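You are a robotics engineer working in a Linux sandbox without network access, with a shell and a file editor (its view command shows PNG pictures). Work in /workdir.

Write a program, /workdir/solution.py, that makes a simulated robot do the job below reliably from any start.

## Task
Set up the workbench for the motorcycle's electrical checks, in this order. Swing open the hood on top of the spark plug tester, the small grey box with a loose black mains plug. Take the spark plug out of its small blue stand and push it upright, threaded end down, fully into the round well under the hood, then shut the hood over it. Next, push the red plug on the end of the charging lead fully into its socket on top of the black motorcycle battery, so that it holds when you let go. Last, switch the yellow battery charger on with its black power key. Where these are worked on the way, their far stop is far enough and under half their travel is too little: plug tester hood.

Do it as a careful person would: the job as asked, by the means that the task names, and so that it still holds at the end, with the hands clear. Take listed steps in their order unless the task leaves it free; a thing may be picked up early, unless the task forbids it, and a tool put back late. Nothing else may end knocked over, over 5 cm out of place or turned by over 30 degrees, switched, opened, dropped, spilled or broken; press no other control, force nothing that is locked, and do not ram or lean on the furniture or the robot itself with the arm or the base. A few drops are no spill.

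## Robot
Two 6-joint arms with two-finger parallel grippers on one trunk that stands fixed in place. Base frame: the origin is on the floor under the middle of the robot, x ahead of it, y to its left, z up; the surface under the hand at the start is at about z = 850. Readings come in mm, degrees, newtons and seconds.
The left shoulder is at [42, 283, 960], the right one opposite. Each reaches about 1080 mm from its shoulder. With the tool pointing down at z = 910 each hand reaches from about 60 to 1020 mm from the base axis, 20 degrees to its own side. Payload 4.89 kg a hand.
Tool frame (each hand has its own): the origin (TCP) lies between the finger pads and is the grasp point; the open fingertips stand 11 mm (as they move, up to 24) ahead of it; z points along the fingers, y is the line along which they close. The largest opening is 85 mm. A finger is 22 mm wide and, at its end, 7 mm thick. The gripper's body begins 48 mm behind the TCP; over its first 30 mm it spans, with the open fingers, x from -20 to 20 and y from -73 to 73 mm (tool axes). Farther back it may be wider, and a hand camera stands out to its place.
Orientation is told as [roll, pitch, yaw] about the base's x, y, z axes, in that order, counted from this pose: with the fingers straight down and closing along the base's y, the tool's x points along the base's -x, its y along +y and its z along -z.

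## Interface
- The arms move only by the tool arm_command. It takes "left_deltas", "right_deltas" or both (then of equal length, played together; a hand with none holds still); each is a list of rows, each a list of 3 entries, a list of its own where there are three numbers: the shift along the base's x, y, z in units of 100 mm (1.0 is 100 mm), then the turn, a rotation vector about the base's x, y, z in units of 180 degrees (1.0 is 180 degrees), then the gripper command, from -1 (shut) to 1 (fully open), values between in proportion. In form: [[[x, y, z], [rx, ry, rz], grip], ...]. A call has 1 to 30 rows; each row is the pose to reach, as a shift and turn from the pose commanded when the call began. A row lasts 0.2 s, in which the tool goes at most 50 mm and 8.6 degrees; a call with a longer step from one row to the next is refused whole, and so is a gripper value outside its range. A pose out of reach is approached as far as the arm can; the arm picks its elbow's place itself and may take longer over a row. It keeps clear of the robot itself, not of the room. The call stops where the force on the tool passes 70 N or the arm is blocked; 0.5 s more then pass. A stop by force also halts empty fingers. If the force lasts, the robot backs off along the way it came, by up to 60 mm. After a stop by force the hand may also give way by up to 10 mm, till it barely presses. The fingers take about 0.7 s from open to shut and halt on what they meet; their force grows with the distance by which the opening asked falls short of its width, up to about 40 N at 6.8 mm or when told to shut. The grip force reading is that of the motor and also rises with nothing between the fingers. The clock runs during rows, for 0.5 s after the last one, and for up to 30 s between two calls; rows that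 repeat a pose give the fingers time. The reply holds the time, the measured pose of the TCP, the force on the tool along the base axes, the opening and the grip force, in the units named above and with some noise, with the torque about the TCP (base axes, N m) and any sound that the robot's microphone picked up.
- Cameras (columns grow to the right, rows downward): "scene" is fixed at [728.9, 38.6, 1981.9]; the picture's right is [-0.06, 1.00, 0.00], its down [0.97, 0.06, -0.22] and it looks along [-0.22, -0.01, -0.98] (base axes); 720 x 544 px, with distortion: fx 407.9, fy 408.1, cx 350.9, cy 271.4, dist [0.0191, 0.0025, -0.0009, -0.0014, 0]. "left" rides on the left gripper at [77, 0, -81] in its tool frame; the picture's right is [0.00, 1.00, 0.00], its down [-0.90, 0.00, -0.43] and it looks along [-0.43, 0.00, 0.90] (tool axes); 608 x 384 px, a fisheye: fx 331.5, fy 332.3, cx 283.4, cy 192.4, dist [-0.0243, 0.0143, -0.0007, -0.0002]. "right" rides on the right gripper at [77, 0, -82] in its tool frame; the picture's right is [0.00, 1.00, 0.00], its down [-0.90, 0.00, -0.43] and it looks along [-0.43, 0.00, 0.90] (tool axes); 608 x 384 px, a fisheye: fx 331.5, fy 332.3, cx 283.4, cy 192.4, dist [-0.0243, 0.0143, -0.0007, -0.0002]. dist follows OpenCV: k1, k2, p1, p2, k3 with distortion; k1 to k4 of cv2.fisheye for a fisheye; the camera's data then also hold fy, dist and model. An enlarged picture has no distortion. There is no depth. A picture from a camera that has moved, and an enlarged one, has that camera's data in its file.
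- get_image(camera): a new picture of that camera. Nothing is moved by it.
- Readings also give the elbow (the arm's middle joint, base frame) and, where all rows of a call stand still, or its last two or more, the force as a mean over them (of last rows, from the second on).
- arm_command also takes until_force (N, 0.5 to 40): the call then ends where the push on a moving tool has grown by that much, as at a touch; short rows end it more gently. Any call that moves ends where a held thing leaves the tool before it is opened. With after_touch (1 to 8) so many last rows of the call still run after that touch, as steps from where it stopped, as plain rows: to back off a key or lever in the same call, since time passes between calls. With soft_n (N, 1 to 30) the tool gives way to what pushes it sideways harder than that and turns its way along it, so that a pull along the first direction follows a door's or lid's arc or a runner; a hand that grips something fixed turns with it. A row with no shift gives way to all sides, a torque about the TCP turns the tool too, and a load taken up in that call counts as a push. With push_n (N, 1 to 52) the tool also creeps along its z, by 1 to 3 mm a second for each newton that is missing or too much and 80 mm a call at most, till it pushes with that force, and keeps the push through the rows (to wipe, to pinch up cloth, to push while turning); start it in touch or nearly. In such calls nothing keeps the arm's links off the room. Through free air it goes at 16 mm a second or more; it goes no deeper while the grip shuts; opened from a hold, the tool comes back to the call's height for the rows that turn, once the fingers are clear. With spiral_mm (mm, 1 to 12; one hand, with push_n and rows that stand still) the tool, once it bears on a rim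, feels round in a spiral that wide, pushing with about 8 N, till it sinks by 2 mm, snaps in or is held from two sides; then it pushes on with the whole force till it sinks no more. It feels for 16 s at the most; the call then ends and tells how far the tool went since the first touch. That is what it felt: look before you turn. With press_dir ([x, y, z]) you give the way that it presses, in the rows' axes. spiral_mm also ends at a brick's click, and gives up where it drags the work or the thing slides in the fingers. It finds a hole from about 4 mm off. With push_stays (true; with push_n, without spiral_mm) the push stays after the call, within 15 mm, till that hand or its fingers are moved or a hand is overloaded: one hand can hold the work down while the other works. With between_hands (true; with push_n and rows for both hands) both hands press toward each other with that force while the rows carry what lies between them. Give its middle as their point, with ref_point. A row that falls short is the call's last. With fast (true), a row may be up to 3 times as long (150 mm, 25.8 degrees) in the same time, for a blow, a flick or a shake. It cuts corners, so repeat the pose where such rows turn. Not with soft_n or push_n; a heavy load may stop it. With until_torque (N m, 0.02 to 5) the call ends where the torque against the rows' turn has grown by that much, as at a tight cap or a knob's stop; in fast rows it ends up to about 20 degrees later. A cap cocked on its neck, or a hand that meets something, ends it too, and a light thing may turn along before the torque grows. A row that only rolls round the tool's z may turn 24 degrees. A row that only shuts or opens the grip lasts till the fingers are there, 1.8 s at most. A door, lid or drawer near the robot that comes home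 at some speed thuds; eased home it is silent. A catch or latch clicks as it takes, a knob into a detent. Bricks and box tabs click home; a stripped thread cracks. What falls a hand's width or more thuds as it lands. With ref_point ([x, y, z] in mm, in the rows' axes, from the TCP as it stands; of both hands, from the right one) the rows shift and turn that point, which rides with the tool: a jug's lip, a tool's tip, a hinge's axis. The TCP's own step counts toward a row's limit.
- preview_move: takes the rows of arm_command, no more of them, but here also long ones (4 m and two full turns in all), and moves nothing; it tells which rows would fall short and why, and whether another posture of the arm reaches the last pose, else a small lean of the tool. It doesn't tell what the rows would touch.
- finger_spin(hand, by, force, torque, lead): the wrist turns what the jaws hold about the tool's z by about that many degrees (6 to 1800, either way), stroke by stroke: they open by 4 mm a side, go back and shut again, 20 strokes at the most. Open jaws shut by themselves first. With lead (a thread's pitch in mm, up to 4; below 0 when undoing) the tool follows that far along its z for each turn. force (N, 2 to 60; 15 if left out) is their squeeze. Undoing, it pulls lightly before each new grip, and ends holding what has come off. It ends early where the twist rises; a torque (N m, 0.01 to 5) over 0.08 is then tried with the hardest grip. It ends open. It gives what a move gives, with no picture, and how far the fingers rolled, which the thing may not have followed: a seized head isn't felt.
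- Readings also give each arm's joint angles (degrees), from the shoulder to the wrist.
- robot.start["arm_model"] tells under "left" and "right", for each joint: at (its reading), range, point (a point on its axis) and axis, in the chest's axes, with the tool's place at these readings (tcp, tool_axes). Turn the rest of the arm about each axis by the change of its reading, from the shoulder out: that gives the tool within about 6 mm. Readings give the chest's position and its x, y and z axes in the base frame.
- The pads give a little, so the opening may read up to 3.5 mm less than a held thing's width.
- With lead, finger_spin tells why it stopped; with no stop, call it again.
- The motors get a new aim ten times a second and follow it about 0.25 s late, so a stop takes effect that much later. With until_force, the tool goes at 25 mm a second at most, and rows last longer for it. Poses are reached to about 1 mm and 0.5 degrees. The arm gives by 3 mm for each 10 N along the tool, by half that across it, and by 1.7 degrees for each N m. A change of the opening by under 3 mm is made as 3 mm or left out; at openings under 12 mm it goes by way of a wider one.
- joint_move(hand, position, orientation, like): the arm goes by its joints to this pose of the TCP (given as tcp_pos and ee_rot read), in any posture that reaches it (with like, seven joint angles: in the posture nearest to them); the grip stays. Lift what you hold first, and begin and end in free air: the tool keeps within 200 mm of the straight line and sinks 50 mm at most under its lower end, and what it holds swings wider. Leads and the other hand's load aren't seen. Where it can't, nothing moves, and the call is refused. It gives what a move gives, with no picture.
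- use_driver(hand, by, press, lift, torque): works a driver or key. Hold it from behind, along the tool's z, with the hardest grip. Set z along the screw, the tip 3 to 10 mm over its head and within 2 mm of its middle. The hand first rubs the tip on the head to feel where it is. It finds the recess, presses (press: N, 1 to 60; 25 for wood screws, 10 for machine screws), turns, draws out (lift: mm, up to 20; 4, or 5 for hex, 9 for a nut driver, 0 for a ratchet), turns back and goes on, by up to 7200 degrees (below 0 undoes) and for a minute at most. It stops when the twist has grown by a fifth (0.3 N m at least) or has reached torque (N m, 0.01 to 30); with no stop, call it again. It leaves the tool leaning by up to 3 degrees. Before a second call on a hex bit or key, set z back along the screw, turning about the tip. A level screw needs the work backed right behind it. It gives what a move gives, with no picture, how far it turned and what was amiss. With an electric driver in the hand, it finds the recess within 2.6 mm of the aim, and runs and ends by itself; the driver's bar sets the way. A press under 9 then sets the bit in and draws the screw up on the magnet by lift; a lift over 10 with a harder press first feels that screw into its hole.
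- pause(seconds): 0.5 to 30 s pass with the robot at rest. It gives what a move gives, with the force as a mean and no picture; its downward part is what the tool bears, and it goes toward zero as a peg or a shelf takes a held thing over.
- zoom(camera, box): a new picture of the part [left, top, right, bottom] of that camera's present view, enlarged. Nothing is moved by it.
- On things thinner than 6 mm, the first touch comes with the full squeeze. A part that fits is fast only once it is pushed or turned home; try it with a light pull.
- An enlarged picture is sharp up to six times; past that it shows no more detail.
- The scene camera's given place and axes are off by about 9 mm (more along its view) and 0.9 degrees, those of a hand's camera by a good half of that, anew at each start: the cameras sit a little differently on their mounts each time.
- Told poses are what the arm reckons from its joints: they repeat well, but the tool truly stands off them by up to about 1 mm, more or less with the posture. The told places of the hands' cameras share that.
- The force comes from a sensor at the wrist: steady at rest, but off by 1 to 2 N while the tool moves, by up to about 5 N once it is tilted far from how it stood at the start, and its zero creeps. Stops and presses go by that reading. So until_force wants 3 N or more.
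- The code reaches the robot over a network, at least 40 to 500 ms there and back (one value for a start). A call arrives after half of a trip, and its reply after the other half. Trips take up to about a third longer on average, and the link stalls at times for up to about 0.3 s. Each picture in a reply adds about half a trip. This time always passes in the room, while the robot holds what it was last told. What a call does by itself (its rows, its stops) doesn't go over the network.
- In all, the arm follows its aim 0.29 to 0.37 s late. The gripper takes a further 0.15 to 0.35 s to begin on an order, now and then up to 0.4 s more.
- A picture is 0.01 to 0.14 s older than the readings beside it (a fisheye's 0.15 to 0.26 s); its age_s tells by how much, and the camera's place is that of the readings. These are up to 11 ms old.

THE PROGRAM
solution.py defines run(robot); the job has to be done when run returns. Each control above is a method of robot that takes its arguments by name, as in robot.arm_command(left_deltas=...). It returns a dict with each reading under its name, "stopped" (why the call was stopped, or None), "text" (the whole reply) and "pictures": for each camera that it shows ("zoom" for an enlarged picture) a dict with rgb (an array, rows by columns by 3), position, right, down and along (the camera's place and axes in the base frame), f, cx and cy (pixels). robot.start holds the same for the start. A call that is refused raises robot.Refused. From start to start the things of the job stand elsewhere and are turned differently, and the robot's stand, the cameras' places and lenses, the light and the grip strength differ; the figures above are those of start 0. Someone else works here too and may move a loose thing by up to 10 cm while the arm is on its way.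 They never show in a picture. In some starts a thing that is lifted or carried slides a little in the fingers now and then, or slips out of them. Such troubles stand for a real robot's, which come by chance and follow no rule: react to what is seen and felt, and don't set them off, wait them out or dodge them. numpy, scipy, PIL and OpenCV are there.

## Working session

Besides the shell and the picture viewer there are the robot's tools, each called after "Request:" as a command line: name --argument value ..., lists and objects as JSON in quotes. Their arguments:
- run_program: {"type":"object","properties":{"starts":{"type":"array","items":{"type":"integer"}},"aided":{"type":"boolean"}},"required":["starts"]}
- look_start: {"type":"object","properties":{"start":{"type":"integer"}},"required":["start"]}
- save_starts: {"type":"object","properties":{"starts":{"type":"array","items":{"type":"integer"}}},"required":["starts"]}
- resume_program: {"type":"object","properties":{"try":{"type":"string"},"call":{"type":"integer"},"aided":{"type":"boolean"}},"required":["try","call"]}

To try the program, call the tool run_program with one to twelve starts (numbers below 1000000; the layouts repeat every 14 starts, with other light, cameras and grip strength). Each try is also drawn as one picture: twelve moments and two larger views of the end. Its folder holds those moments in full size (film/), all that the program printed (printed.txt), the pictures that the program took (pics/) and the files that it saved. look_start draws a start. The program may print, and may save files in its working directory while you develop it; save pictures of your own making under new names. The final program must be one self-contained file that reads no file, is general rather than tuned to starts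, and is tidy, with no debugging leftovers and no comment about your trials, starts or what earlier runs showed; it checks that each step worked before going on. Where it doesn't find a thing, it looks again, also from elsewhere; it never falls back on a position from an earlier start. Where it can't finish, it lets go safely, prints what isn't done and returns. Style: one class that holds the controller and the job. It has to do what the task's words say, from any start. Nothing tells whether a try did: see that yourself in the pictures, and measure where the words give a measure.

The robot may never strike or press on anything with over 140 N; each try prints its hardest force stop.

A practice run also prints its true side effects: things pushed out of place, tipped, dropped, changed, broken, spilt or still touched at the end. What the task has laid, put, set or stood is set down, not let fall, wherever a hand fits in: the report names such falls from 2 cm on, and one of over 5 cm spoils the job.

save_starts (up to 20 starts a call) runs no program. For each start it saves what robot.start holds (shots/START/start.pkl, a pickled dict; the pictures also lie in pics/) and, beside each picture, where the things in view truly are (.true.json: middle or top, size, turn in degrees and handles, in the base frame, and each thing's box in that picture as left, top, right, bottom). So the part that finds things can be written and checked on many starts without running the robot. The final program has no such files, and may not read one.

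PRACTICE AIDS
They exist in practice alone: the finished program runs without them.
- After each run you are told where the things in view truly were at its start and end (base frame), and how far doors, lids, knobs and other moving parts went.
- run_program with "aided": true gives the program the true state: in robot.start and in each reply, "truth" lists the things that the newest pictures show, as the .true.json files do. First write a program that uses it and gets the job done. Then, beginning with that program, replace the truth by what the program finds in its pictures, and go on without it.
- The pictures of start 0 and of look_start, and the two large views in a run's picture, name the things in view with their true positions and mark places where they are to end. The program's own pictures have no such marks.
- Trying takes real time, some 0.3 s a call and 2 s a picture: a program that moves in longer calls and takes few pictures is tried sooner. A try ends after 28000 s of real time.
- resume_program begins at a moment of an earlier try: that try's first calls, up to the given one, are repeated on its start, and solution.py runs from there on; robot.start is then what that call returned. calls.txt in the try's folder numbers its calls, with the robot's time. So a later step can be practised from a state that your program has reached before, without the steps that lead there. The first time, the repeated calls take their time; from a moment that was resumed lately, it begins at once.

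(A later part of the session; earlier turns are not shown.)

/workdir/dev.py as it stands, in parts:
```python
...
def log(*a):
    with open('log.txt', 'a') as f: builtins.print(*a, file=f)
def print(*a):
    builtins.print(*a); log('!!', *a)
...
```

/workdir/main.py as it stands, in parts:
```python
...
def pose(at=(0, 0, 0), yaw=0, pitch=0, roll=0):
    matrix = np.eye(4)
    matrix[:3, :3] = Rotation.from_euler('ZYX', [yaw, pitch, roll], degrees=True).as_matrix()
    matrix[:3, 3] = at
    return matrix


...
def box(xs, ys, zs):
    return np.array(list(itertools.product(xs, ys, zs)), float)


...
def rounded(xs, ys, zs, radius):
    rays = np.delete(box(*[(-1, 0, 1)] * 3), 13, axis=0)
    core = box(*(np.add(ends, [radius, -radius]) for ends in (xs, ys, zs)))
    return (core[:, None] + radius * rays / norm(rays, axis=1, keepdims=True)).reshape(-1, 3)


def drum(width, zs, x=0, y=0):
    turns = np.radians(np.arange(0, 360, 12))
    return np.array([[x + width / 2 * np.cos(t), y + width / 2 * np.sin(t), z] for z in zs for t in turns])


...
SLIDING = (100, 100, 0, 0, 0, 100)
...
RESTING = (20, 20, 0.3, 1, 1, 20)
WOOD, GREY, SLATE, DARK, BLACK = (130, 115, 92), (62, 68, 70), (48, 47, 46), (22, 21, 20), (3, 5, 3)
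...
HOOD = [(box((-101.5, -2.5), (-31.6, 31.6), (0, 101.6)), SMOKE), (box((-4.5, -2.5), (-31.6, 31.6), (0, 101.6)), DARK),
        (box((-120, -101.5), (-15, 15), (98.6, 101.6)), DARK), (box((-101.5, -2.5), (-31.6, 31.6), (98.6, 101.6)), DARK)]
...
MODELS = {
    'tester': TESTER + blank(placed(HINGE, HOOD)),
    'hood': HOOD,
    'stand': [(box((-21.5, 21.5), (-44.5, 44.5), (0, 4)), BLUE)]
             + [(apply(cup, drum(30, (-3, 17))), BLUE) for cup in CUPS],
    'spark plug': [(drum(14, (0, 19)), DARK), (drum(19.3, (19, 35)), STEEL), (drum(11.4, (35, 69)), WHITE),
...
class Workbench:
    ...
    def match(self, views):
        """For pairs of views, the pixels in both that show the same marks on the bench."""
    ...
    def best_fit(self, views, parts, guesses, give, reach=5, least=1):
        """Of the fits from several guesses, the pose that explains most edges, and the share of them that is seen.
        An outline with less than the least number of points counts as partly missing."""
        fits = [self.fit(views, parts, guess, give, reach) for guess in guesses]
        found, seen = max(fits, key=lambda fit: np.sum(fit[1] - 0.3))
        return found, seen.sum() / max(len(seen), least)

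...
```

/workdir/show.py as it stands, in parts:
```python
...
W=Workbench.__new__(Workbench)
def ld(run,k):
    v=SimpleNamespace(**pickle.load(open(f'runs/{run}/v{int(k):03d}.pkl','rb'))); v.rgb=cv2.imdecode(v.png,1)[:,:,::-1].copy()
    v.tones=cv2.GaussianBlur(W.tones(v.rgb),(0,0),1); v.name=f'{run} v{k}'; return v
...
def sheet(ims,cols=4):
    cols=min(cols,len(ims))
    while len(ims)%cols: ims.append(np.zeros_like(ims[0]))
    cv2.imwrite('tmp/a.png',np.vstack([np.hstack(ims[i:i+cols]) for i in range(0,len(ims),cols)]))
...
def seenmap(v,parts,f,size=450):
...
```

Request:
run_program --starts '[49,50,51,52,53,54,55]' --aided true

```text
start 49: the program ran to its end; ended at 395 s after 279 calls; force stops 0; side effects: none; picture: runs/026_start49/film.png
truly, at the start (base frame, mm): plug tester hood middle [385.0, -50.0, 973.0], turned to -0.0 degrees (shut 0.0, open 80.0); spark plug middle [420.0, 193.0, 896.0], turned -90.0 degrees; plug tester well top [400.0, -50.0, 910.0], turned -90.0 degrees; motorcycle battery middle [714.0, 168.0, 921.0], turned 89.0 degrees; charger power key middle [935.0, 108.0, 924.0], slid to -0.0 (shut 0.0, open 2.0); plug test key middle [310.0, -99.0, 911.0], slid to -0.0 (shut 0.0, open 2.0); spark plug tester middle [364.0, -50.0, 889.0], turned -90.0 degrees; spark plug tester cord middle [391.0, -159.0, 868.0]; spark plug tester plug middle [440.0, -200.0, 871.0], turned -90.0 degrees; copper paste tin middle [525.0, 260.0, 863.0], turned -90.0 degrees; spark plug stand middle [420.0, 170.0, 861.0], turned -90.0 degrees; radiator cap middle [635.0, 330.0, 856.0], turned -90.0 degrees; sponge middle [530.0, -205.0, 866.0]; bronze bush middle [720.0, 350.0, 890.0], slid to 0.0 (shut 0.0, open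 26.0)
truly, at the end (base frame, mm): plug tester hood middle [385.0, -50.0, 973.0], turned to 0.2 degrees (shut 0.0, open 80.0); spark plug middle [399.0, -51.0, 951.0], turned -95.0 degrees; plug tester well top [400.0, -50.0, 910.0], turned -90.0 degrees; motorcycle battery middle [714.0, 168.0, 921.0], turned 89.0 degrees; charger power key middle [935.0, 108.0, 924.0], slid to -0.0 (shut 0.0, open 2.0); measuring jug middle [530.0, -570.0, 922.0], turned -90.0 degrees; lid middle [540.0, -750.0, 1065.0], turned -180.0 degrees; charging plug middle [714.0, 168.0, 993.0], turned -90.0 degrees; bronze bush middle [720.0, 350.0, 890.0], slid to 0.0 (shut 0.0, open 26.0); brake disc middle [570.0, -370.0, 852.0], turned -90.0 degrees; press ram middle [910.0, 390.0, 1045.0], slid to 0.0 (shut 0.0, open 36.0); radiator cap middle [635.0, 330.0, 856.0], turned -90.0 degrees; red workshop rag middle [600.0, 554.0, 855.0], its own corners [[470.0, 679.0, 853.0], [472.0, 432.0, 855.0], [729.0, 433.0, 853.0], [730.0, 680.0, 854.0]], 97% lying open; copper paste tin middle [525.0, 260.0, 863.0], turned -90.0 degrees; suspension rocker middle [720.0, 350.0, 864.0], turned -90.0 degrees; press lever middle [986.0, 340.0, 1190.0], turned to 0.0 degrees (shut 0.0, open 114.0)
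truly, parts that move: plug tester hood turns from 0 (shut) to 80 (open) degrees: -0 at the start, -0 to 80 on the way, 0.2 at the end; charger power key slides from 0 (shut) to 2 (open) mm: -0 at the start, -0 to 1.5 on the way, -0 at the end; plug test key slides from 0 (shut) to 2 (open) mm: -0 at the start, -0 to -0 on the way, -0 at the end; bronze bush slides from 0 (shut) to 26 (open) mm: 0 at the start, 0 to 0 on the way, 0 at the end; press ram slides from 0 (shut) to 36 (open) mm: 0 at the start, 0 to 0 on the way, 0 at the end; press lever turns from 0 (shut) to 114 (open) degrees: 0 at the start, 0 to 0 on the way, 0 at the end; bath timer dial turns from 0 (shut) to 90 (open) degrees: 0 at the start, 0 to 0 on the way, 0 at the end; bath start key slides from 0 (shut) to 2 (open) mm: -0 at the start, -0 to -0 on the way, -0 at the end
The workbench is set up.

start 50: the program ran to its end; ended at 484 s after 281 calls; force stops 0; side effects: none; picture: runs/026_start50/film.png
truly, at the start (base frame, mm): plug tester hood middle [385.0, 0.0, 973.0], turned to -0.0 degrees (shut 0.0, open 80.0); spark plug middle [420.0, 243.0, 896.0], turned -90.0 degrees; plug tester well top [400.0, 0.0, 910.0], turned -90.0 degrees; motorcycle battery middle [681.0, 233.0, 921.0], turned -103.0 degrees; charger power key middle [935.0, 158.0, 924.0], slid to -0.0 (shut 0.0, open 2.0); plug test key middle [310.0, -49.0, 911.0], slid to -0.0 (shut 0.0, open 2.0); spark plug tester middle [364.0, 0.0, 889.0], turned -90.0 degrees; spark plug tester plug middle [440.0, -150.0, 871.0], turned -90.0 degrees; spark plug tester cord middle [391.0, -109.0, 868.0]; copper paste tin middle [525.0, 310.0, 863.0], turned -90.0 degrees; spark plug stand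 middle [420.0, 220.0, 861.0], turned -90.0 degrees
truly, at the end (base frame, mm): plug tester hood middle [386.0, 0.0, 973.0], turned to -0.0 degrees (shut 0.0, open 80.0); spark plug middle [399.0, 0.0, 951.0], turned -94.0 degrees; plug tester well top [401.0, 0.0, 910.0], turned -90.0 degrees; motorcycle battery middle [681.0, 233.0, 921.0], turned -103.0 degrees; charger power key middle [935.0, 158.0, 924.0], slid to -0.0 (shut 0.0, open 2.0); lid middle [540.0, -700.0, 1065.0], turned -180.0 degrees; charging plug middle [682.0, 233.0, 993.0], turned -90.0 degrees; measuring jug middle [530.0, -520.0, 922.0], turned -90.0 degrees; bronze bush middle [720.0, 400.0, 890.0], slid to 0.0 (shut 0.0, open 26.0); press ram middle [910.0, 440.0, 1045.0], slid to 0.0 (shut 0.0, open 36.0); radiator cap middle [635.0, 380.0, 856.0], turned -90.0 degrees; copper paste tin middle [525.0, 310.0, 863.0], turned -90.0 degrees; brake disc middle [570.0, -320.0, 852.0], turned -90.0 degrees; motor oil bottle middle [540.0, -700.0, 961.0], turned -180.0 degrees; M10 hex bolt middle [670.0, -513.0, 858.0], turned -10.0 degrees; suspension rocker middle [720.0, 400.0, 864.0], turned -90.0 degrees
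truly, parts that move: plug tester hood turns from 0 (shut) to 80 (open) degrees: -0 at the start, -0 to 80 on the way, -0 at the end; charger power key slides from 0 (shut) to 2 (open) mm: -0 at the start, -0 to 1.5 on the way, -0 at the end; plug test key slides from 0 (shut) to 2 (open) mm: -0 at the start, -0 to -0 on the way, -0 at the end; bronze bush slides from 0 (shut) to 26 (open) mm: 0 at the start, 0 to 0 on the way, 0 at the end; press ram slides from 0 (shut) to 36 (open) mm: 0 at the start, 0 to 0 on the way, 0 at the end; press lever turns from 0 (shut) to 114 (open) degrees: 0 at the start, 0 to 0 on the way, 0 at the end; bath timer dial turns from 0 (shut) to 90 (open) degrees: 0 at the start, 0 to 0 on the way, 0 at the end; bath start key slides from 0 (shut) to 2 (open) mm: -0 at the start, -0 to -0 on the way, -0 at the end
The workbench is set up.

start 51: the program ran to its end; ended at 424 s after 278 calls; force stops 0; side effects: none; picture: runs/026_start51/film.png
truly, at the start (base frame, mm): plug tester hood middle [385.0, -50.0, 973.0], turned to -0.0 degrees (shut 0.0, open 80.0); spark plug middle [420.0, 192.0, 896.0], turned -90.0 degrees; plug tester well top [400.0, -50.0, 910.0], turned -90.0 degrees; motorcycle battery middle [717.0, 190.0, 921.0], turned 93.0 degrees; charger power key middle [935.0, 108.0, 924.0], slid to -0.0 (shut 0.0, open 2.0); copper paste tin middle [525.0, 260.0, 863.0], turned -90.0 degrees; plug test key middle [310.0, -99.0, 911.0], slid to -0.0 (shut 0.0, open 2.0); spark plug stand middle [420.0, 170.0, 861.0], turned -90.0 degrees; spark plug tester middle [364.0, -50.0, 889.0], turned -90.0 degrees; radiator cap middle [635.0, 330.0, 856.0], turned -90.0 degrees; spanner middle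 [580.0, 120.0, 854.0], turned -90.0 degrees; spark plug tester plug middle [440.0, -200.0, 871.0], turned -90.0 degrees; spark plug tester cord middle [391.0, -159.0, 868.0]; bronze bush middle [720.0, 350.0, 890.0], slid to 0.0 (shut 0.0, open 26.0); suspension rocker middle [720.0, 350.0, 864.0], turned -90.0 degrees
truly, at the end (base frame, mm): plug tester hood middle [385.0, -50.0, 973.0], turned to -0.0 degrees (shut 0.0, open 80.0); spark plug middle [399.0, -49.0, 951.0], turned -93.0 degrees; plug tester well top [400.0, -50.0, 910.0], turned -90.0 degrees; motorcycle battery middle [717.0, 190.0, 921.0], turned 93.0 degrees; charger power key middle [935.0, 108.0, 924.0], slid to -0.0 (shut 0.0, open 2.0); measuring jug middle [530.0, -570.0, 922.0], turned -90.0 degrees; lid middle [540.0, -750.0, 1065.0], turned 180.0 degrees; charging plug middle [718.0, 190.0, 993.0], turned -90.0 degrees; bronze bush middle [720.0, 350.0, 890.0], slid to 0.0 (shut 0.0, open 26.0); brake disc middle [570.0, -370.0, 852.0], turned -90.0 degrees; press ram middle [910.0, 390.0, 1045.0], slid to 0.0 (shut 0.0, open 36.0); radiator cap middle [635.0, 330.0, 856.0], turned -90.0 degrees; red workshop rag middle [600.0, 554.0, 855.0], its own corners [[470.0, 679.0, 853.0], [472.0, 432.0, 855.0], [729.0, 432.0, 853.0], [730.0, 680.0, 854.0]], 97% lying open; copper paste tin middle [525.0, 260.0, 863.0], turned -90.0 degrees; suspension rocker middle [720.0, 350.0, 864.0], turned -90.0 degrees; press lever middle [986.0, 340.0, 1190.0], turned to 0.0 degrees (shut 0.0, open 114.0)
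truly, parts that move: plug tester hood turns from 0 (shut) to 80 (open) degrees: -0 at the start, -0 to 80 on the way, -0 at the end; charger power key slides from 0 (shut) to 2 (open) mm: -0 at the start, -0 to 1.5 on the way, -0 at the end; plug test key slides from 0 (shut) to 2 (open) mm: -0 at the start, -0 to -0 on the way, -0 at the end; bronze bush slides from 0 (shut) to 26 (open) mm: 0 at the start, 0 to 0 on the way, 0 at the end; press ram slides from 0 (shut) to 36 (open) mm: 0 at the start, 0 to 0 on the way, 0 at the end; press lever turns from 0 (shut) to 114 (open) degrees: 0 at the start, 0 to 0 on the way, 0 at the end; bath timer dial turns from 0 (shut) to 90 (open) degrees: 0 at the start, 0 to 0 on the way, 0 at the end; bath start key slides from 0 (shut) to 2 (open) mm: -0 at the start, -0 to -0 on the way, -0 at the end
The workbench is set up.

start 52: the program ran to its end; ended at 507 s after 283 calls; force stops 0; side effects: none; picture: runs/026_start52/film.png
truly, at the start (base frame, mm): plug tester hood middle [385.0, 0.0, 973.0], turned to -0.0 degrees (shut 0.0, open 80.0); spark plug middle [420.0, 243.0, 896.0], turned -90.0 degrees; plug tester well top [400.0, 0.0, 910.0], turned -90.0 degrees; motorcycle battery middle [678.0, 227.0, 921.0], turned -104.0 degrees; charger power key middle [935.0, 158.0, 924.0], slid to -0.0 (shut 0.0, open 2.0); plug test key middle [310.0, -49.0, 911.0], slid to -0.0 (shut 0.0, open 2.0); copper paste tin middle [525.0, 310.0, 863.0], turned -90.0 degrees; spark plug tester plug middle [440.0, -150.0, 871.0], turned -90.0 degrees; spark plug stand middle [420.0, 220.0, 861.0], turned -90.0 degrees; spark plug tester middle [364.0, 0.0, 889.0], turned -90.0 degrees; spark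 plug tester cord middle [391.0, -109.0, 868.0]; radiator cap middle [635.0, 380.0, 856.0], turned -90.0 degrees; sponge middle [530.0, -155.0, 866.0]; spanner middle [580.0, 170.0, 854.0], turned -90.0 degrees; bronze bush middle [720.0, 400.0, 890.0], slid to 0.0 (shut 0.0, open 26.0)
truly, at the end (base frame, mm): plug tester hood middle [386.0, 0.0, 973.0], turned to -0.0 degrees (shut 0.0, open 80.0); spark plug middle [399.0, 0.0, 951.0], turned -97.0 degrees; plug tester well top [401.0, 0.0, 910.0], turned -90.0 degrees; motorcycle battery middle [678.0, 227.0, 921.0], turned -104.0 degrees; charger power key middle [935.0, 158.0, 924.0], slid to -0.0 (shut 0.0, open 2.0); lid middle [540.0, -700.0, 1065.0], turned -180.0 degrees; charging plug middle [679.0, 227.0, 993.0], turned -91.0 degrees; measuring jug middle [530.0, -520.0, 922.0], turned -90.0 degrees; bronze bush middle [720.0, 400.0, 890.0], slid to 0.0 (shut 0.0, open 26.0); press ram middle [910.0, 440.0, 1045.0], slid to 0.0 (shut 0.0, open 36.0); radiator cap middle [635.0, 380.0, 856.0], turned -90.0 degrees; copper paste tin middle [525.0, 310.0, 863.0], turned -90.0 degrees; brake disc middle [570.0, -320.0, 852.0], turned -90.0 degrees; motor oil bottle middle [540.0, -700.0, 961.0], turned -180.0 degrees; M10 hex bolt middle [670.0, -513.0, 858.0], turned -10.0 degrees; suspension rocker middle [720.0, 400.0, 864.0], turned -90.0 degrees
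truly, parts that move: plug tester hood turns from 0 (shut) to 80 (open) degrees: -0 at the start, -0 to 80 on the way, -0 at the end; charger power key slides from 0 (shut) to 2 (open) mm: -0 at the start, -0 to 1.4 on the way, -0 at the end; plug test key slides from 0 (shut) to 2 (open) mm: -0 at the start, -0 to -0 on the way, -0 at the end; bronze bush slides from 0 (shut) to 26 (open) mm: 0 at the start, 0 to 0 on the way, 0 at the end; press ram slides from 0 (shut) to 36 (open) mm: 0 at the start, 0 to 0 on the way, 0 at the end; press lever turns from 0 (shut) to 114 (open) degrees: 0 at the start, 0 to 0 on the way, 0 at the end; bath timer dial turns from 0 (shut) to 90 (open) degrees: 0 at the start, 0 to 0 on the way, 0 at the end; bath start key slides from 0 (shut) to 2 (open) mm: -0 at the start, -0 to -0 on the way, -0 at the end
The workbench is set up.

start 53: the program ran to its end; ended at 422 s after 296 calls; force stops 0; side effects: none; picture: runs/026_start53/film.png
truly, at the start (base frame, mm): plug tester hood middle [385.0, -50.0, 973.0], turned to -0.0 degrees (shut 0.0, open 80.0); spark plug middle [420.0, 192.0, 896.0], turned -90.0 degrees; plug tester well top [400.0, -50.0, 910.0], turned -90.0 degrees; motorcycle battery middle [685.0, 150.0, 921.0], turned -178.0 degrees; charger power key middle [935.0, 108.0, 924.0], slid to -0.0 (shut 0.0, open 2.0); plug test key middle [310.0, -99.0, 911.0], slid to -0.0 (shut 0.0, open 2.0); spark plug tester plug middle [440.0, -200.0, 871.0], turned -90.0 degrees; spark plug tester middle [364.0, -50.0, 889.0], turned -90.0 degrees; spark plug tester cord middle [391.0, -159.0, 868.0]; sponge middle [530.0, -205.0, 866.0]; wire brush middle [625.0, -110.0, 870.0], turned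 -90.0 degrees; copper paste tin middle [525.0, 260.0, 863.0], turned -90.0 degrees; spark plug stand middle [420.0, 170.0, 861.0], turned -90.0 degrees; radiator cap middle [635.0, 330.0, 856.0], turned -90.0 degrees; spanner middle [580.0, 120.0, 854.0], turned -90.0 degrees; bronze bush middle [720.0, 350.0, 890.0], slid to 0.0 (shut 0.0, open 26.0)
truly, at the end (base frame, mm): plug tester hood middle [385.0, -50.0, 973.0], turned to -0.0 degrees (shut 0.0, open 80.0); spark plug middle [399.0, -50.0, 951.0], turned -89.0 degrees; plug tester well top [400.0, -50.0, 910.0], turned -90.0 degrees; motorcycle battery middle [685.0, 150.0, 921.0], turned -178.0 degrees; charger power key middle [935.0, 108.0, 924.0], slid to -0.0 (shut 0.0, open 2.0); measuring jug middle [530.0, -570.0, 922.0], turned -90.0 degrees; lid middle [540.0, -750.0, 1065.0], turned 180.0 degrees; charging plug middle [686.0, 150.0, 993.0], turned -119.0 degrees; bronze bush middle [720.0, 350.0, 890.0], slid to 0.0 (shut 0.0, open 26.0); brake disc middle [570.0, -370.0, 852.0], turned -90.0 degrees; press ram middle [910.0, 390.0, 1045.0], slid to 0.0 (shut 0.0, open 36.0); radiator cap middle [635.0, 330.0, 856.0], turned -90.0 degrees; red workshop rag middle [600.0, 554.0, 855.0], its own corners [[470.0, 679.0, 853.0], [472.0, 432.0, 855.0], [729.0, 432.0, 853.0], [730.0, 680.0, 854.0]], 97% lying open; copper paste tin middle [525.0, 260.0, 863.0], turned -90.0 degrees; suspension rocker middle [720.0, 350.0, 864.0], turned -90.0 degrees; press lever middle [986.0, 340.0, 1190.0], turned to 0.0 degrees (shut 0.0, open 114.0)
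truly, parts that move: plug tester hood turns from 0 (shut) to 80 (open) degrees: -0 at the start, -0 to 80 on the way, -0 at the end; charger power key slides from 0 (shut) to 2 (open) mm: -0 at the start, -0 to 1.4 on the way, -0 at the end; plug test key slides from 0 (shut) to 2 (open) mm: -0 at the start, -0 to -0 on the way, -0 at the end; bronze bush slides from 0 (shut) to 26 (open) mm: 0 at the start, 0 to 0 on the way, 0 at the end; press ram slides from 0 (shut) to 36 (open) mm: 0 at the start, 0 to 0 on the way, 0 at the end; press lever turns from 0 (shut) to 114 (open) degrees: 0 at the start, 0 to 0 on the way, 0 at the end; bath timer dial turns from 0 (shut) to 90 (open) degrees: 0 at the start, 0 to 0 on the way, 0 at the end; bath start key slides from 0 (shut) to 2 (open) mm: -0 at the start, -0 to -0 on the way, -0 at the end
Could not push the charging plug into the battery: the battery is no longer where it was
The workbench is set up.

start 54: the program ran to its end; ended at 443 s after 280 calls; force stops 0; side effects: none; picture: runs/026_start54/film.png
truly, at the start (base frame, mm): plug tester hood middle [385.0, -50.0, 973.0], turned to -0.0 degrees (shut 0.0, open 80.0); spark plug middle [420.0, 192.0, 896.0], turned -90.0 degrees; plug tester well top [400.0, -50.0, 910.0], turned -90.0 degrees; motorcycle battery middle [665.0, 126.0, 921.0], turned 87.0 degrees; charger power key middle [935.0, 108.0, 924.0], slid to -0.0 (shut 0.0, open 2.0); plug test key middle [310.0, -99.0, 911.0], slid to -0.0 (shut 0.0, open 2.0); spark plug tester middle [364.0, -50.0, 889.0], turned -90.0 degrees; spark plug tester cord middle [391.0, -159.0, 868.0]; spark plug tester plug middle [440.0, -200.0, 871.0], turned -90.0 degrees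; sponge middle [530.0, -205.0, 866.0]; spark plug stand middle [420.0, 170.0, 861.0], turned -90.0 degrees; wire brush middle [625.0, -110.0, 870.0], turned -90.0 degrees; copper paste tin middle [525.0, 260.0, 863.0], turned -90.0 degrees
truly, at the end (base frame, mm): plug tester hood middle [385.0, -50.0, 973.0], turned to -0.0 degrees (shut 0.0, open 80.0); spark plug middle [399.0, -51.0, 951.0], turned -91.0 degrees; plug tester well top [400.0, -50.0, 910.0], turned -90.0 degrees; motorcycle battery middle [665.0, 126.0, 921.0], turned 87.0 degrees; charger power key middle [935.0, 108.0, 924.0], slid to -0.0 (shut 0.0, open 2.0); measuring jug middle [530.0, -570.0, 922.0], turned -90.0 degrees; lid middle [540.0, -750.0, 1065.0], turned 180.0 degrees; bronze bush middle [720.0, 350.0, 890.0], slid to 0.0 (shut 0.0, open 26.0); charging plug middle [665.0, 126.0, 993.0], turned -90.0 degrees; brake disc middle [570.0, -370.0, 852.0], turned -90.0 degrees; press ram middle [910.0, 390.0, 1045.0], slid to 0.0 (shut 0.0, open 36.0); radiator cap middle [635.0, 330.0, 856.0], turned -90.0 degrees; red workshop rag middle [600.0, 554.0, 855.0], its own corners [[470.0, 679.0, 853.0], [472.0, 432.0, 855.0], [729.0, 432.0, 853.0], [730.0, 680.0, 854.0]], 97% lying open; copper paste tin middle [525.0, 260.0, 863.0], turned -90.0 degrees; suspension rocker middle [720.0, 350.0, 864.0], turned -90.0 degrees; press lever middle [986.0, 340.0, 1190.0], turned to 0.0 degrees (shut 0.0, open 114.0)
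truly, parts that move: plug tester hood turns from 0 (shut) to 80 (open) degrees: -0 at the start, -0 to 80 on the way, -0 at the end; charger power key slides from 0 (shut) to 2 (open) mm: -0 at the start, -0 to 1.4 on the way, -0 at the end; plug test key slides from 0 (shut) to 2 (open) mm: -0 at the start, -0 to -0 on the way, -0 at the end; bronze bush slides from 0 (shut) to 26 (open) mm: 0 at the start, 0 to 0 on the way, 0 at the end; press ram slides from 0 (shut) to 36 (open) mm: 0 at the start, 0 to 0 on the way, 0 at the end; press lever turns from 0 (shut) to 114 (open) degrees: 0 at the start, 0 to 0 on the way, 0 at the end; bath timer dial turns from 0 (shut) to 90 (open) degrees: 0 at the start, 0 to 0 on the way, 0 at the end; bath start key slides from 0 (shut) to 2 (open) mm: -0 at the start, -0 to -0 on the way, -0 at the end
The workbench is set up.

start 55: the program ran to its end; ended at 456 s after 281 calls; force stops 0; side effects: none; picture: runs/026_start55/film.png
truly, at the start (base frame, mm): plug tester hood middle [385.0, -50.0, 973.0], turned to -0.0 degrees (shut 0.0, open 80.0); spark plug middle [420.0, 193.0, 896.0], turned -90.0 degrees; plug tester well top [400.0, -50.0, 910.0], turned -90.0 degrees; motorcycle battery middle [673.0, 193.0, 921.0], turned 87.0 degrees; charger power key middle [935.0, 108.0, 924.0], slid to -0.0 (shut 0.0, open 2.0); plug test key middle [310.0, -99.0, 911.0], slid to -0.0 (shut 0.0, open 2.0); spark plug tester middle [364.0, -50.0, 889.0], turned -90.0 degrees; copper paste tin middle [525.0, 260.0, 863.0], turned -90.0 degrees; spark plug tester plug middle [440.0, -200.0, 871.0], turned -90.0 degrees; spark plug tester cord middle [391.0, -159.0, 868.0]; spark plug stand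 middle [420.0, 170.0, 861.0], turned -90.0 degrees; radiator cap middle [635.0, 330.0, 856.0], turned -90.0 degrees; sponge middle [530.0, -205.0, 866.0]; bronze bush middle [720.0, 350.0, 890.0], slid to 0.0 (shut 0.0, open 26.0); spanner middle [580.0, 120.0, 854.0], turned -90.0 degrees
truly, at the end (base frame, mm): plug tester hood middle [385.0, -50.0, 973.0], turned to -0.0 degrees (shut 0.0, open 80.0); spark plug middle [399.0, -50.0, 951.0], turned -93.0 degrees; plug tester well top [400.0, -50.0, 910.0], turned -90.0 degrees; motorcycle battery middle [673.0, 193.0, 921.0], turned 86.0 degrees; charger power key middle [935.0, 108.0, 924.0], slid to -0.0 (shut 0.0, open 2.0); charging plug middle [674.0, 193.0, 993.0], turned -90.0 degrees; measuring jug middle [530.0, -570.0, 922.0], turned -90.0 degrees; lid middle [540.0, -750.0, 1065.0], turned -180.0 degrees; bronze bush middle [720.0, 350.0, 890.0], slid to 0.0 (shut 0.0, open 26.0); brake disc middle [570.0, -370.0, 852.0], turned -90.0 degrees; press ram middle [910.0, 390.0, 1045.0], slid to 0.0 (shut 0.0, open 36.0); radiator cap middle [635.0, 330.0, 856.0], turned -90.0 degrees; red workshop rag middle [600.0, 554.0, 855.0], its own corners [[470.0, 679.0, 853.0], [472.0, 432.0, 855.0], [729.0, 433.0, 853.0], [730.0, 680.0, 854.0]], 97% lying open; copper paste tin middle [525.0, 260.0, 863.0], turned -90.0 degrees; suspension rocker middle [720.0, 350.0, 864.0], turned -90.0 degrees; press lever middle [986.0, 340.0, 1190.0], turned to 0.0 degrees (shut 0.0, open 114.0)
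truly, parts that move: plug tester hood turns from 0 (shut) to 80 (open) degrees: -0 at the start, -0 to 80 on the way, -0 at the end; charger power key slides from 0 (shut) to 2 (open) mm: -0 at the start, -0 to 1.5 on the way, -0 at the end; plug test key slides from 0 (shut) to 2 (open) mm: -0 at the start, -0 to -0 on the way, -0 at the end; bronze bush slides from 0 (shut) to 26 (open) mm: 0 at the start, 0 to 0 on the way, 0 at the end; press ram slides from 0 (shut) to 36 (open) mm: 0 at the start, 0 to 0 on the way, 0 at the end; press lever turns from 0 (shut) to 114 (open) degrees: 0 at the start, 0 to 0 on the way, 0 at the end; bath timer dial turns from 0 (shut) to 90 (open) degrees: 0 at the start, 0 to 0 on the way, 0 at the end; bath start key slides from 0 (shut) to 2 (open) mm: -0 at the start, -0 to -0 on the way, -0 at the end
The workbench is set up.
```

```bash
cd /workdir; sed -n '/push the charging/,/switch the/p' runs/026_start53/log.txt | cut -c1-170; for r in runs/026_*; do echo $r $(grep -h 'check [lr]' $r/log.txt | awk '{for(i=1;i<=NF;i++) if($i ~ /^q[01]\./){q=substr($i,2); if(q<0.7) printf "%s:%s%s ", $5, q, ($(i+1)=="NO"?"!":"")}}'); done
```

```text
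== #186 push the charging plug into the battery
  v53 #194 check l battery q0.86  [686.1 150.1 850. ] [-178.6    0.     0. ] err [1.1 0.1]
 v52 spot l battery 4.1s True
  v54 #196 check l charging plug q0.16 NO [686.  150.  977.1] [-9.2  0.   0.1] err [-64.  115.  127.1] tilt 0
  v56 #202 check l charging plug q0.89  [750.6  35.5 851.7] [-1.2 -0.5  0.1] err [0.5 0.4 1.7] tilt 0
 v55 spot l charging plug 6.6s True
  v58 #208 measure charging plug q0.81 [750.7  35.5 850.9] [-1.3  0.   0. ] tilt 0 err [0.7 0.5 0.9] tilt 0 -90.0
  choose left [742.4  30.9 889.7] [ 28.7 -30.    0. ] clear 24.1
  v59 #215 check l charging plug q0.93  [750.9  35.6 850.9] [-3.7 -0.   0.1] err [0.9 0.6 0.9] tilt 0
  choose left [ 677.6  145.9 1041.2] [ 28.6 -30.2   0.4] clear 4.9
  v60 #225 check l charging plug q1.00  [ 636.4  168.9 1012.6] [-1.9 -0.1 -0.4] err [0.4 1.  0.6] tilt 0
     hold [99, 99, 99, 44, 29, 26] [-0.1  0.5  0.3] before err [0.5 0.4 0.4] tilt 0
  v61 #227 check l battery q0.77  [685.1 150.  850. ] [-178.8    0.     0. ] err [ 0.1 -0. ]
  v62 #230 check l battery q0.43 NO [684.4 150.8 850. ] [-178.9    0.     0. ] err [-0.6  0.8]
!! Could not push the charging plug into the battery: the battery is no longer where it was
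  v64 #236 check l battery q0.87  [685.8 150.  850. ] [-178.5    0.     0. ] err [0.8 0. ]
 v63 spot l battery 6.0s True
  choose left [ 676.1  149.8 1041. ] [  0.1 -30.4   0.6] clear 4.8
  v65 #242 check l charging plug q0.91  [ 650.5  189.8 1011.7] [-32.9   0.4  -0.1] err [ 0.6 -0.3  0.7] tilt 0
     hold [87, 91, 43, 42, 31, 27] [-0.1  0.2 -0.1] before err [ 0.5 -0.5  0.9] tilt 0
  v66 #244 check l battery q0.74  [685.7 149.7 850. ] [-179.1    0.     0. ] err [ 0.7 -0.3]
  v67 #247 check l battery q0.72  [686.7 150.2 850. ] [-179.1    0.     0. ] err [1.7 0.2]
   #249 l [ 676.5  149.9 1026.4] [  0.6 -30.9   0. ] F [-1.   0.6 -0.8] w 23.9  stopped in row 11 (left hand): touch; the commanded pose now lies on t
   #250 l [ 676.3  149.9 1017.3] [  0.4 -32.4   0.2] F [-1.8  1.8 29.6] w 23.9 PUSH  heard: snap
  v68 #257 check l battery q0.79  [686.2 150.1 850. ] [-179.3    0.     0. ] err [1.2 0.1]
  v69 #264 check l battery q0.74  [685. 150. 850.] [-178.6    0.     0. ] err [-0.  0.]
  v70 #266 check l charging plug q0.86  [685.  150.1 980.9] [-30.3   0.   -0. ] err [-1.   0.1  2.9] tilt 1
== #266 switch the charger on
runs/026_start49 hood:0.62 spark:0.05! hood:0.64 charging:0.11!
runs/026_start50 hood:0.61 spark:0.06! hood:0.55 charging:0.11!
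runs/026_start51 hood:0.64 spark:0.06! spark:0.65 spark:0.69 hood:0.65 charging:0.14!
runs/026_start52 hood:0.57 spark:0.05! hood:0.56 tester:0.69 charging:0.12!
runs/026_start53 hood:0.63 spark:0.06! hood:0.61 charging:0.16! battery:0.43!
runs/026_start54 hood:0.63 spark:0.05! spark:0.65 hood:0.55 tester:0.59 charging:0.14! battery:0.67 battery:0.69 battery:0.65 battery:0.69
runs/026_start55 hood:0.58 spark:0.06! hood:0.62 charging:0.14!
```

```bash
cd /workdir; cat > t16.py <<'E'
import sys
from show import *
ims=[]
for a in sys.argv[1:]:
    if '_' in a: run=a
    else: v=ld(run,a); ims.append(seenmap(v,v.best[0],v.best[4],600))
sheet(ims,3)
E
grep -n 'hood q0.5\|tester q0.5' runs/026_start54/log.txt; python t16.py 026_start53 61 62 67 026_start54 $(grep 'hood q0.5\|tester q0.5' runs/026_start54/log.txt | awk '{print substr($1,2)}') 026_start52 $(grep 'hood q0.56' runs/026_start52/log.txt | awk '{print substr($1,2)}')
```

```text
50:  v48 #168 check r hood q0.55  [438.4 -50.5 912. ] [-0.1 80.2  0. ] 
53:  v50 #184 check r tester q0.59  [399.9 -50.1 850. ] [-0.2  0.   0. ] err [-0.1 -0.1]
```

View /workdir/tmp/a.png

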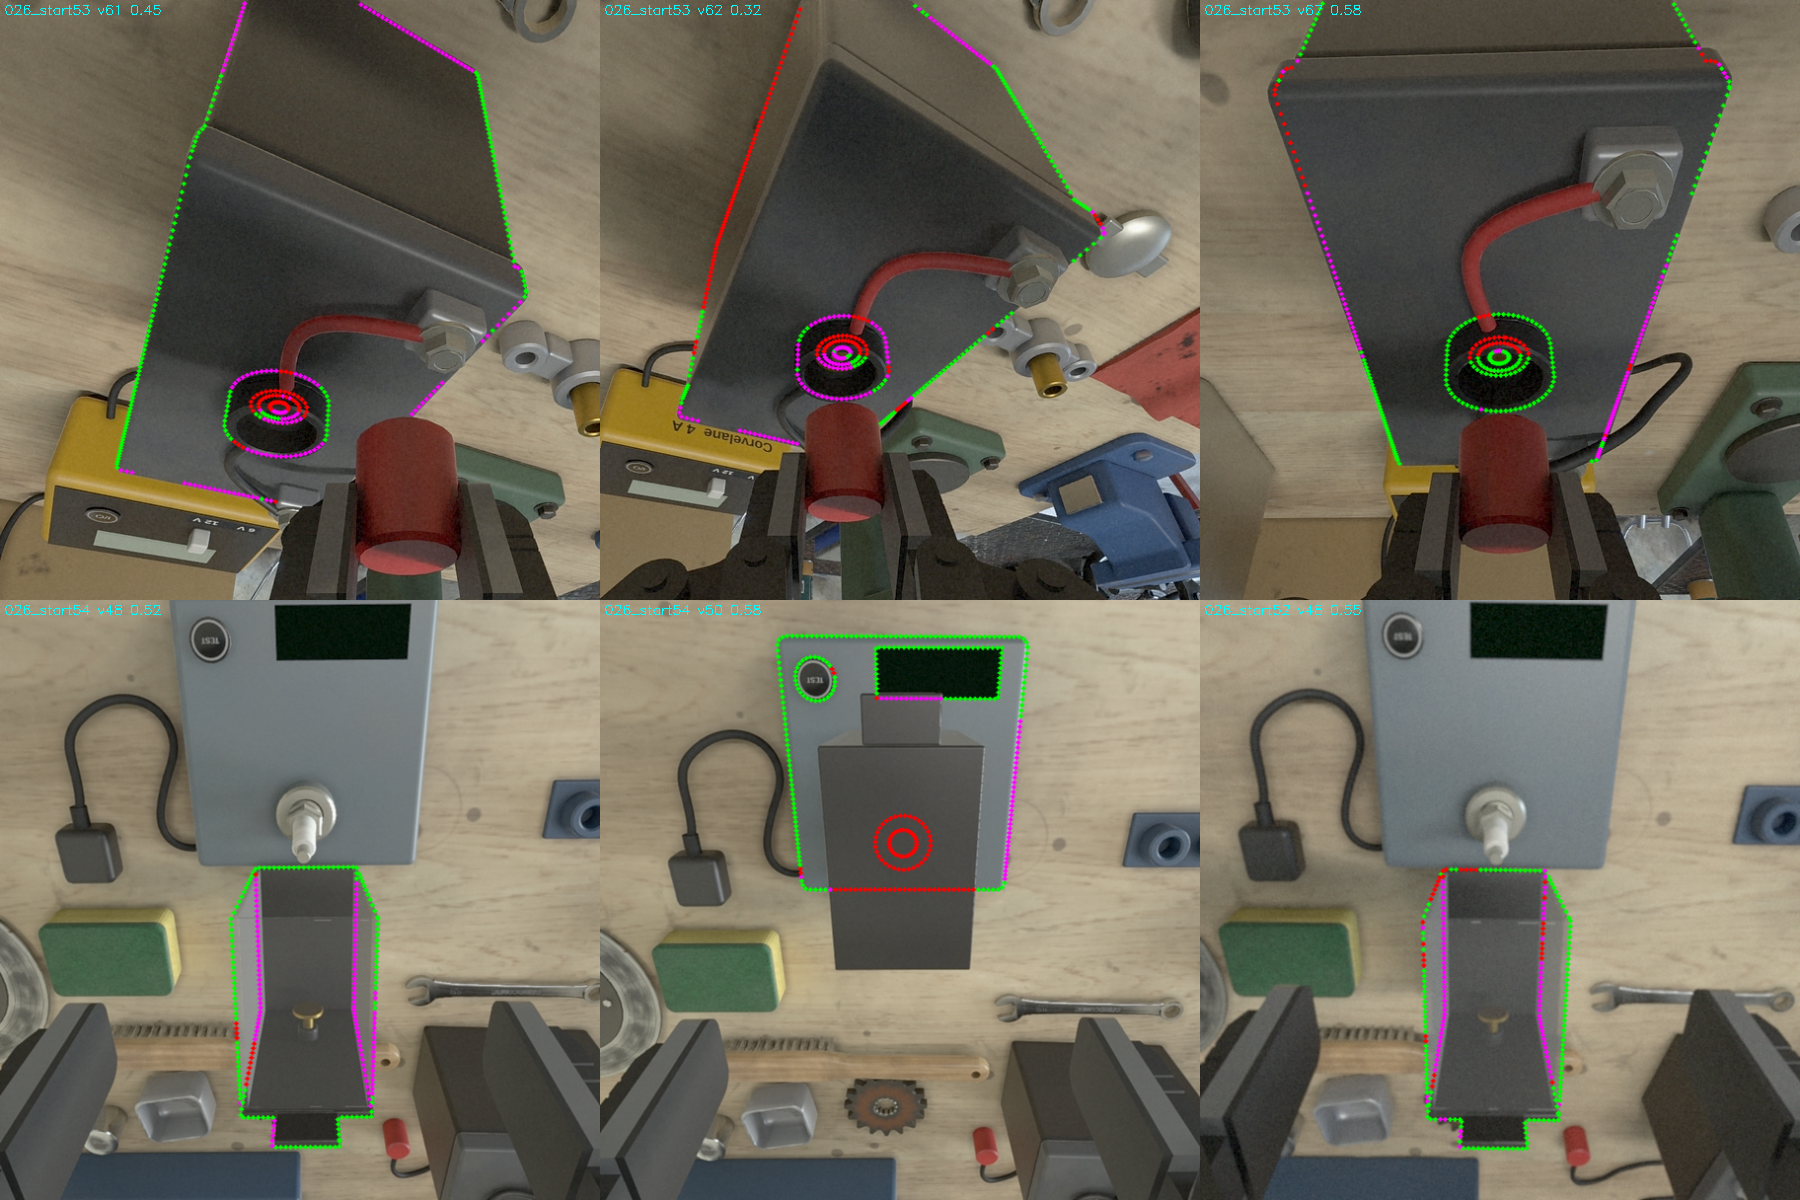

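```bash
cd /workdir; cat > t18.py <<'E'
# offline: hood model variants
import re,glob,sys
from show import *
V={'old':HOOD,'dark':[(HOOD[0][0],DARK),HOOD[2]],'mid':[(HOOD[0][0],(35,36,36)),(HOOD[2][0],(35,36,36))]}
rows=[]
for f in sorted(glob.glob('runs/02[4-6]_*/log.txt'))+sorted(glob.glob('runs/01[1-9]_*/log.txt'))[::3]:
    run=f.split('/')[1]
    for l in open(f):
        m=re.match(r'\s+v(\d+) #\d+ check [lr] hood q(\S+)',l)
        if m:
            try: v=ld(run,m[1]); p,g,give,reach,fo,q=v.best; t=v.T['plug tester hood']['now']; v.behind
            except Exception: continue
            if len(rows)>70 and (t<1 or t>79): continue
            r=[t]
            for k,P in V.items():
                f2,q2=W.best_fit([v],P,[g@pose(pitch=a) for a in range(0,81,5)],give,reach,80); r+=[q2,np.degrees(np.arctan2(*(inv(g)@f2)[[0,2],2]))-t]
            rows.append(r)
R=np.array(rows); np.set_printoptions(precision=2,suppress=True,linewidth=200)
for nm,sel in (('shut',R[:,0]<1),('open',R[:,0]>79)):
    for i,k in enumerate(V): print(nm,sel.sum(),k,'q',np.percentile(R[sel,1+2*i],[0,10,50]),'err',np.percentile(R[sel,2+2*i],[0,50,100]))
print(R[(R[:,0]>=1)&(R[:,0]<=79)])
E
cat > t19.py <<'E'
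# offline: battery model variants
import re,glob,sys
from show import *
vs=[]
for f in sorted(glob.glob('runs/02[4-6]_*/log.txt')):
    run=f.split('/')[1]
    for l in open(f):
        m=re.match(r'\s+v(\d+) #\d+ check l battery q(\S+)',l)
        if m:
            v=ld(run,m[1]); del v.png,v.rgb
            if v.pose[2,3]<1135 and len(vs)<200: vs.append(v)
vs=vs[::2]; print(len(vs))
B=MODELS['battery']
def model(bx=73,by=43,lx=75.5,ly=43.8,l0=114,l1=125,r=1.7,s=136.8,d=32.4,b0=0):
    return [(box((-bx,bx),(-by,by),(b0,115)),SLATE),(rounded((-lx,lx),(-ly,ly),(l0,l1),r),SLATE),(drum(d,(125,s)),DARK)]+B[3:]
np.set_printoptions(precision=2,suppress=True,linewidth=200)
def ev(P,give):
    out=[]
    for v in vs:
        p,g,_,reach,fo,q=v.best; f2,q2=W.best_fit([v],P,[g],give,reach,80); t=v.T['motorcycle battery']['centre']
        out.append([q2,*(f2[:2,3]-t[:2]),f2[2,3]-850])
    o=np.array(out); return f'{o[:,0].mean():.3f} {np.percentile(o[:,0],[0,10,50])} {o[:,1:].mean(0)} {o[:,1:].std(0)}'
if __name__=='__main__':
  for give in (SLIDING,(100,100,0.3,0,0,100),(100,100,2,0,0,100),RESTING): print(give,ev(model(),give))
  for k,vals in dict(bx=(72,74),by=(42,44),lx=(74.5,76.5),ly=(42.8,44.8),l0=(112,116),l1=(124,126),r=(0.5,3),s=(135.8,137.8),b0=(-2,2)).items():
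    for x in vals: print(k,x,ev(model(**{k:x}),(100,100,2,0,0,100)))
E
python t18.py & python t19.py; wait
```

```text
38
(100, 100, 0, 0, 0, 100) 0.815 [0.43 0.62 0.83] [ 0.35 -0.22 -0.  ] [0.75 0.59 0.  ]
(100, 100, 0.3, 0, 0, 100) 0.817 [0.45 0.63 0.83] [ 0.34 -0.23  0.05] [0.72 0.57 0.11]
(100, 100, 2, 0, 0, 100) 0.829 [0.58 0.65 0.83] [ 0.28 -0.3   0.36] [0.65 0.58 0.59]
(20, 20, 0.3, 1, 1, 20) 0.824 [0.58 0.63 0.83] [ 0.36 -0.4   0.05] [0.86 0.72 0.09]
bx 72 0.794 [0.53 0.62 0.78] [ 0.06 -0.28  0.5 ] [0.78 0.74 0.66]
bx 74 0.836 [0.64 0.67 0.83] [ 0.48 -0.29  0.17] [0.69 0.56 0.63]
by 42 0.830 [0.57 0.64 0.83] [-0.49 -0.33  0.76] [0.69 0.63 0.57]
by 44 0.816 [0.58 0.64 0.82] [ 1.07 -0.3  -0.04] [0.98 0.64 0.69]
lx 74.5 0.814 [0.63 0.67 0.8 ] [ 0.15 -0.48  0.87] [0.65 0.77 0.78]
lx 76.5 0.804 [0.54 0.61 0.8 ] [ 0.41 -0.12 -0.25] [0.74 0.67 0.8 ]
ly 42.8 0.819 [0.59 0.65 0.82] [ 0.17 -0.31  0.65] [0.77 0.56 0.77]
ly 44.8 0.832 [0.57 0.63 0.84] [ 0.37 -0.29  0.17] [0.7  0.61 0.55]
l0 112 0.834 [0.58 0.64 0.83] [ 0.28 -0.3   0.36] [0.65 0.57 0.59]
l0 116 0.825 [0.58 0.65 0.82] [ 0.27 -0.31  0.37] [0.65 0.58 0.6 ]
l1 124 0.832 [0.59 0.66 0.82] [ 0.1  -0.37  1.12] [0.63 0.62 0.57]
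l1 126 0.820 [0.5  0.63 0.82] [ 0.41 -0.28 -0.26] [0.68 0.6  0.68]
r 0.5 0.827 [0.58 0.64 0.83] [ 0.42 -0.27 -0.19] [0.71 0.59 0.66]
r 3 0.830 [0.59 0.67 0.82] [ 0.11 -0.37  1.  ] [0.66 0.63 0.63]
s 135.8 0.825 [0.59 0.65 0.82] [ 0.28 -0.3   0.38] [0.65 0.57 0.6 ]
s 137.8 0.828 [0.56 0.65 0.83] [ 0.28 -0.3   0.34] [0.65 0.58 0.59]
b0 -2 0.809 [0.55 0.64 0.8 ] [ 0.56 -0.27  0.24] [0.81 0.68 0.64]
b0 2 0.834 [0.57 0.67 0.83] [-0.05 -0.31  0.47] [0.55 0.68 0.57]
shut 35 old q [0.84 0.94 0.99] err [-0.3   0.04  0.27]
shut 35 dark q [0.74 0.9  0.94] err [-0.25  0.08  0.36]
shut 35 mid q [0.76 0.91 0.95] err [-0.25  0.07  0.32]
open 36 old q [0.49 0.56 0.59] err [-1.84 -0.19  1.08]
open 36 dark q [0.48 0.55 0.64] err [-1.31 -0.29  1.12]
open 36 mid q [0.59 0.67 0.73] err [-1.1  -0.36  0.98]
[]
```

```bash
cd /workdir; cat > t20.py <<'E'
import re,glob,sys
from show import *
P=[(HOOD[0][0],(35,36,36)),(HOOD[2][0],(35,36,36))]
out=[]
for f in sorted(glob.glob('runs/02[4-6]_*/log.txt')):
    run=f.split('/')[1]
    for l in open(f):
        m=re.match(r'\s+v(\d+) #\d+ check [lr] hood q(\S+)',l)
        if m:
            v=ld(run,m[1]); p,g,give,reach,fo,q=v.best
            if q<.8: f2,q2=W.best_fit([v],P,[fo],give,reach,80); out.append((q2,v,f2))
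out.sort(key=lambda o:o[0]); sheet([seenmap(v,P,f,600) for q,v,f in out[:3]],3)
E
python t20.py
cat > t21.py <<'E'
import re,glob,sys
from show import *
np.set_printoptions(precision=2,suppress=True,linewidth=200)
TR={'battery':'motorcycle battery','tester':'plug tester well','charger':'battery charger'}
for name in ('tester','charger'):
  for close in (0,1):
    vs=[]
    for f in sorted(glob.glob('runs/02[5-6]_*/log.txt')):
        run=f.split('/')[1]
        for l in open(f):
            m=re.match(r'\s+v(\d+) #\d+ check [lr] '+name+r' q(\S+)',l)
            if m:
                v=ld(run,m[1]); del v.png,v.rgb
                if (v.pose[2,3]<1135)==close: vs.append(v)
    for give in (SLIDING,(100,100,1,0,0,100)):
        out=[]
        for v in vs[:50]:
            p,g,_,reach,fo,q=v.best; f2,q2=W.best_fit([v],p,[g],give,reach,80); t=v.T[TR[name]]; t=t.get('centre',t.get('top'))
            out.append([q2,*(f2[:2,3]-t[:2]),f2[2,3]-850])
        o=np.array(out)
        if len(o): print(name,close,len(o),give,f'{o[:,0].mean():.3f} {np.percentile(o[:,0],[0,10,50])} {o[:,1:].mean(0)} {o[:,1:].std(0)}')
E
python t21.py
```

```text
tester 0 50 (100, 100, 0, 0, 0, 100) 0.924 [0.69 0.85 0.96] [ 0.25 -0.11 -0.  ] [0.38 0.56 0.  ]
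tester 0 50 (100, 100, 1, 0, 0, 100) 0.923 [0.69 0.85 0.96] [ 0.29 -0.1   0.63] [0.37 0.55 0.33]
tester 1 50 (100, 100, 0, 0, 0, 100) 0.934 [0.82 0.91 0.94] [ 0.46 -0.15 -0.  ] [0.5  0.39 0.  ]
tester 1 50 (100, 100, 1, 0, 0, 100) 0.938 [0.83 0.92 0.94] [ 0.3  -0.16  0.27] [0.55 0.37 0.43]
charger 0 42 (100, 100, 0, 0, 0, 100) 0.987 [0.86 0.98 0.99] [-0.45 -0.04 -0.  ] [0.68 0.83 0.  ]
charger 0 42 (100, 100, 1, 0, 0, 100) 0.992 [0.96 0.98 1.  ] [-0.96 -0.02  0.49] [0.33 0.82 0.47]
charger 1 14 (100, 100, 0, 0, 0, 100) 0.906 [0.78 0.86 0.91] [-0.58 -0.4  -0.  ] [0.55 0.82 0.  ]
charger 1 14 (100, 100, 1, 0, 0, 100) 0.929 [0.88 0.9  0.93] [-0.48 -0.4  -0.15] [0.33 0.81 0.46]
```

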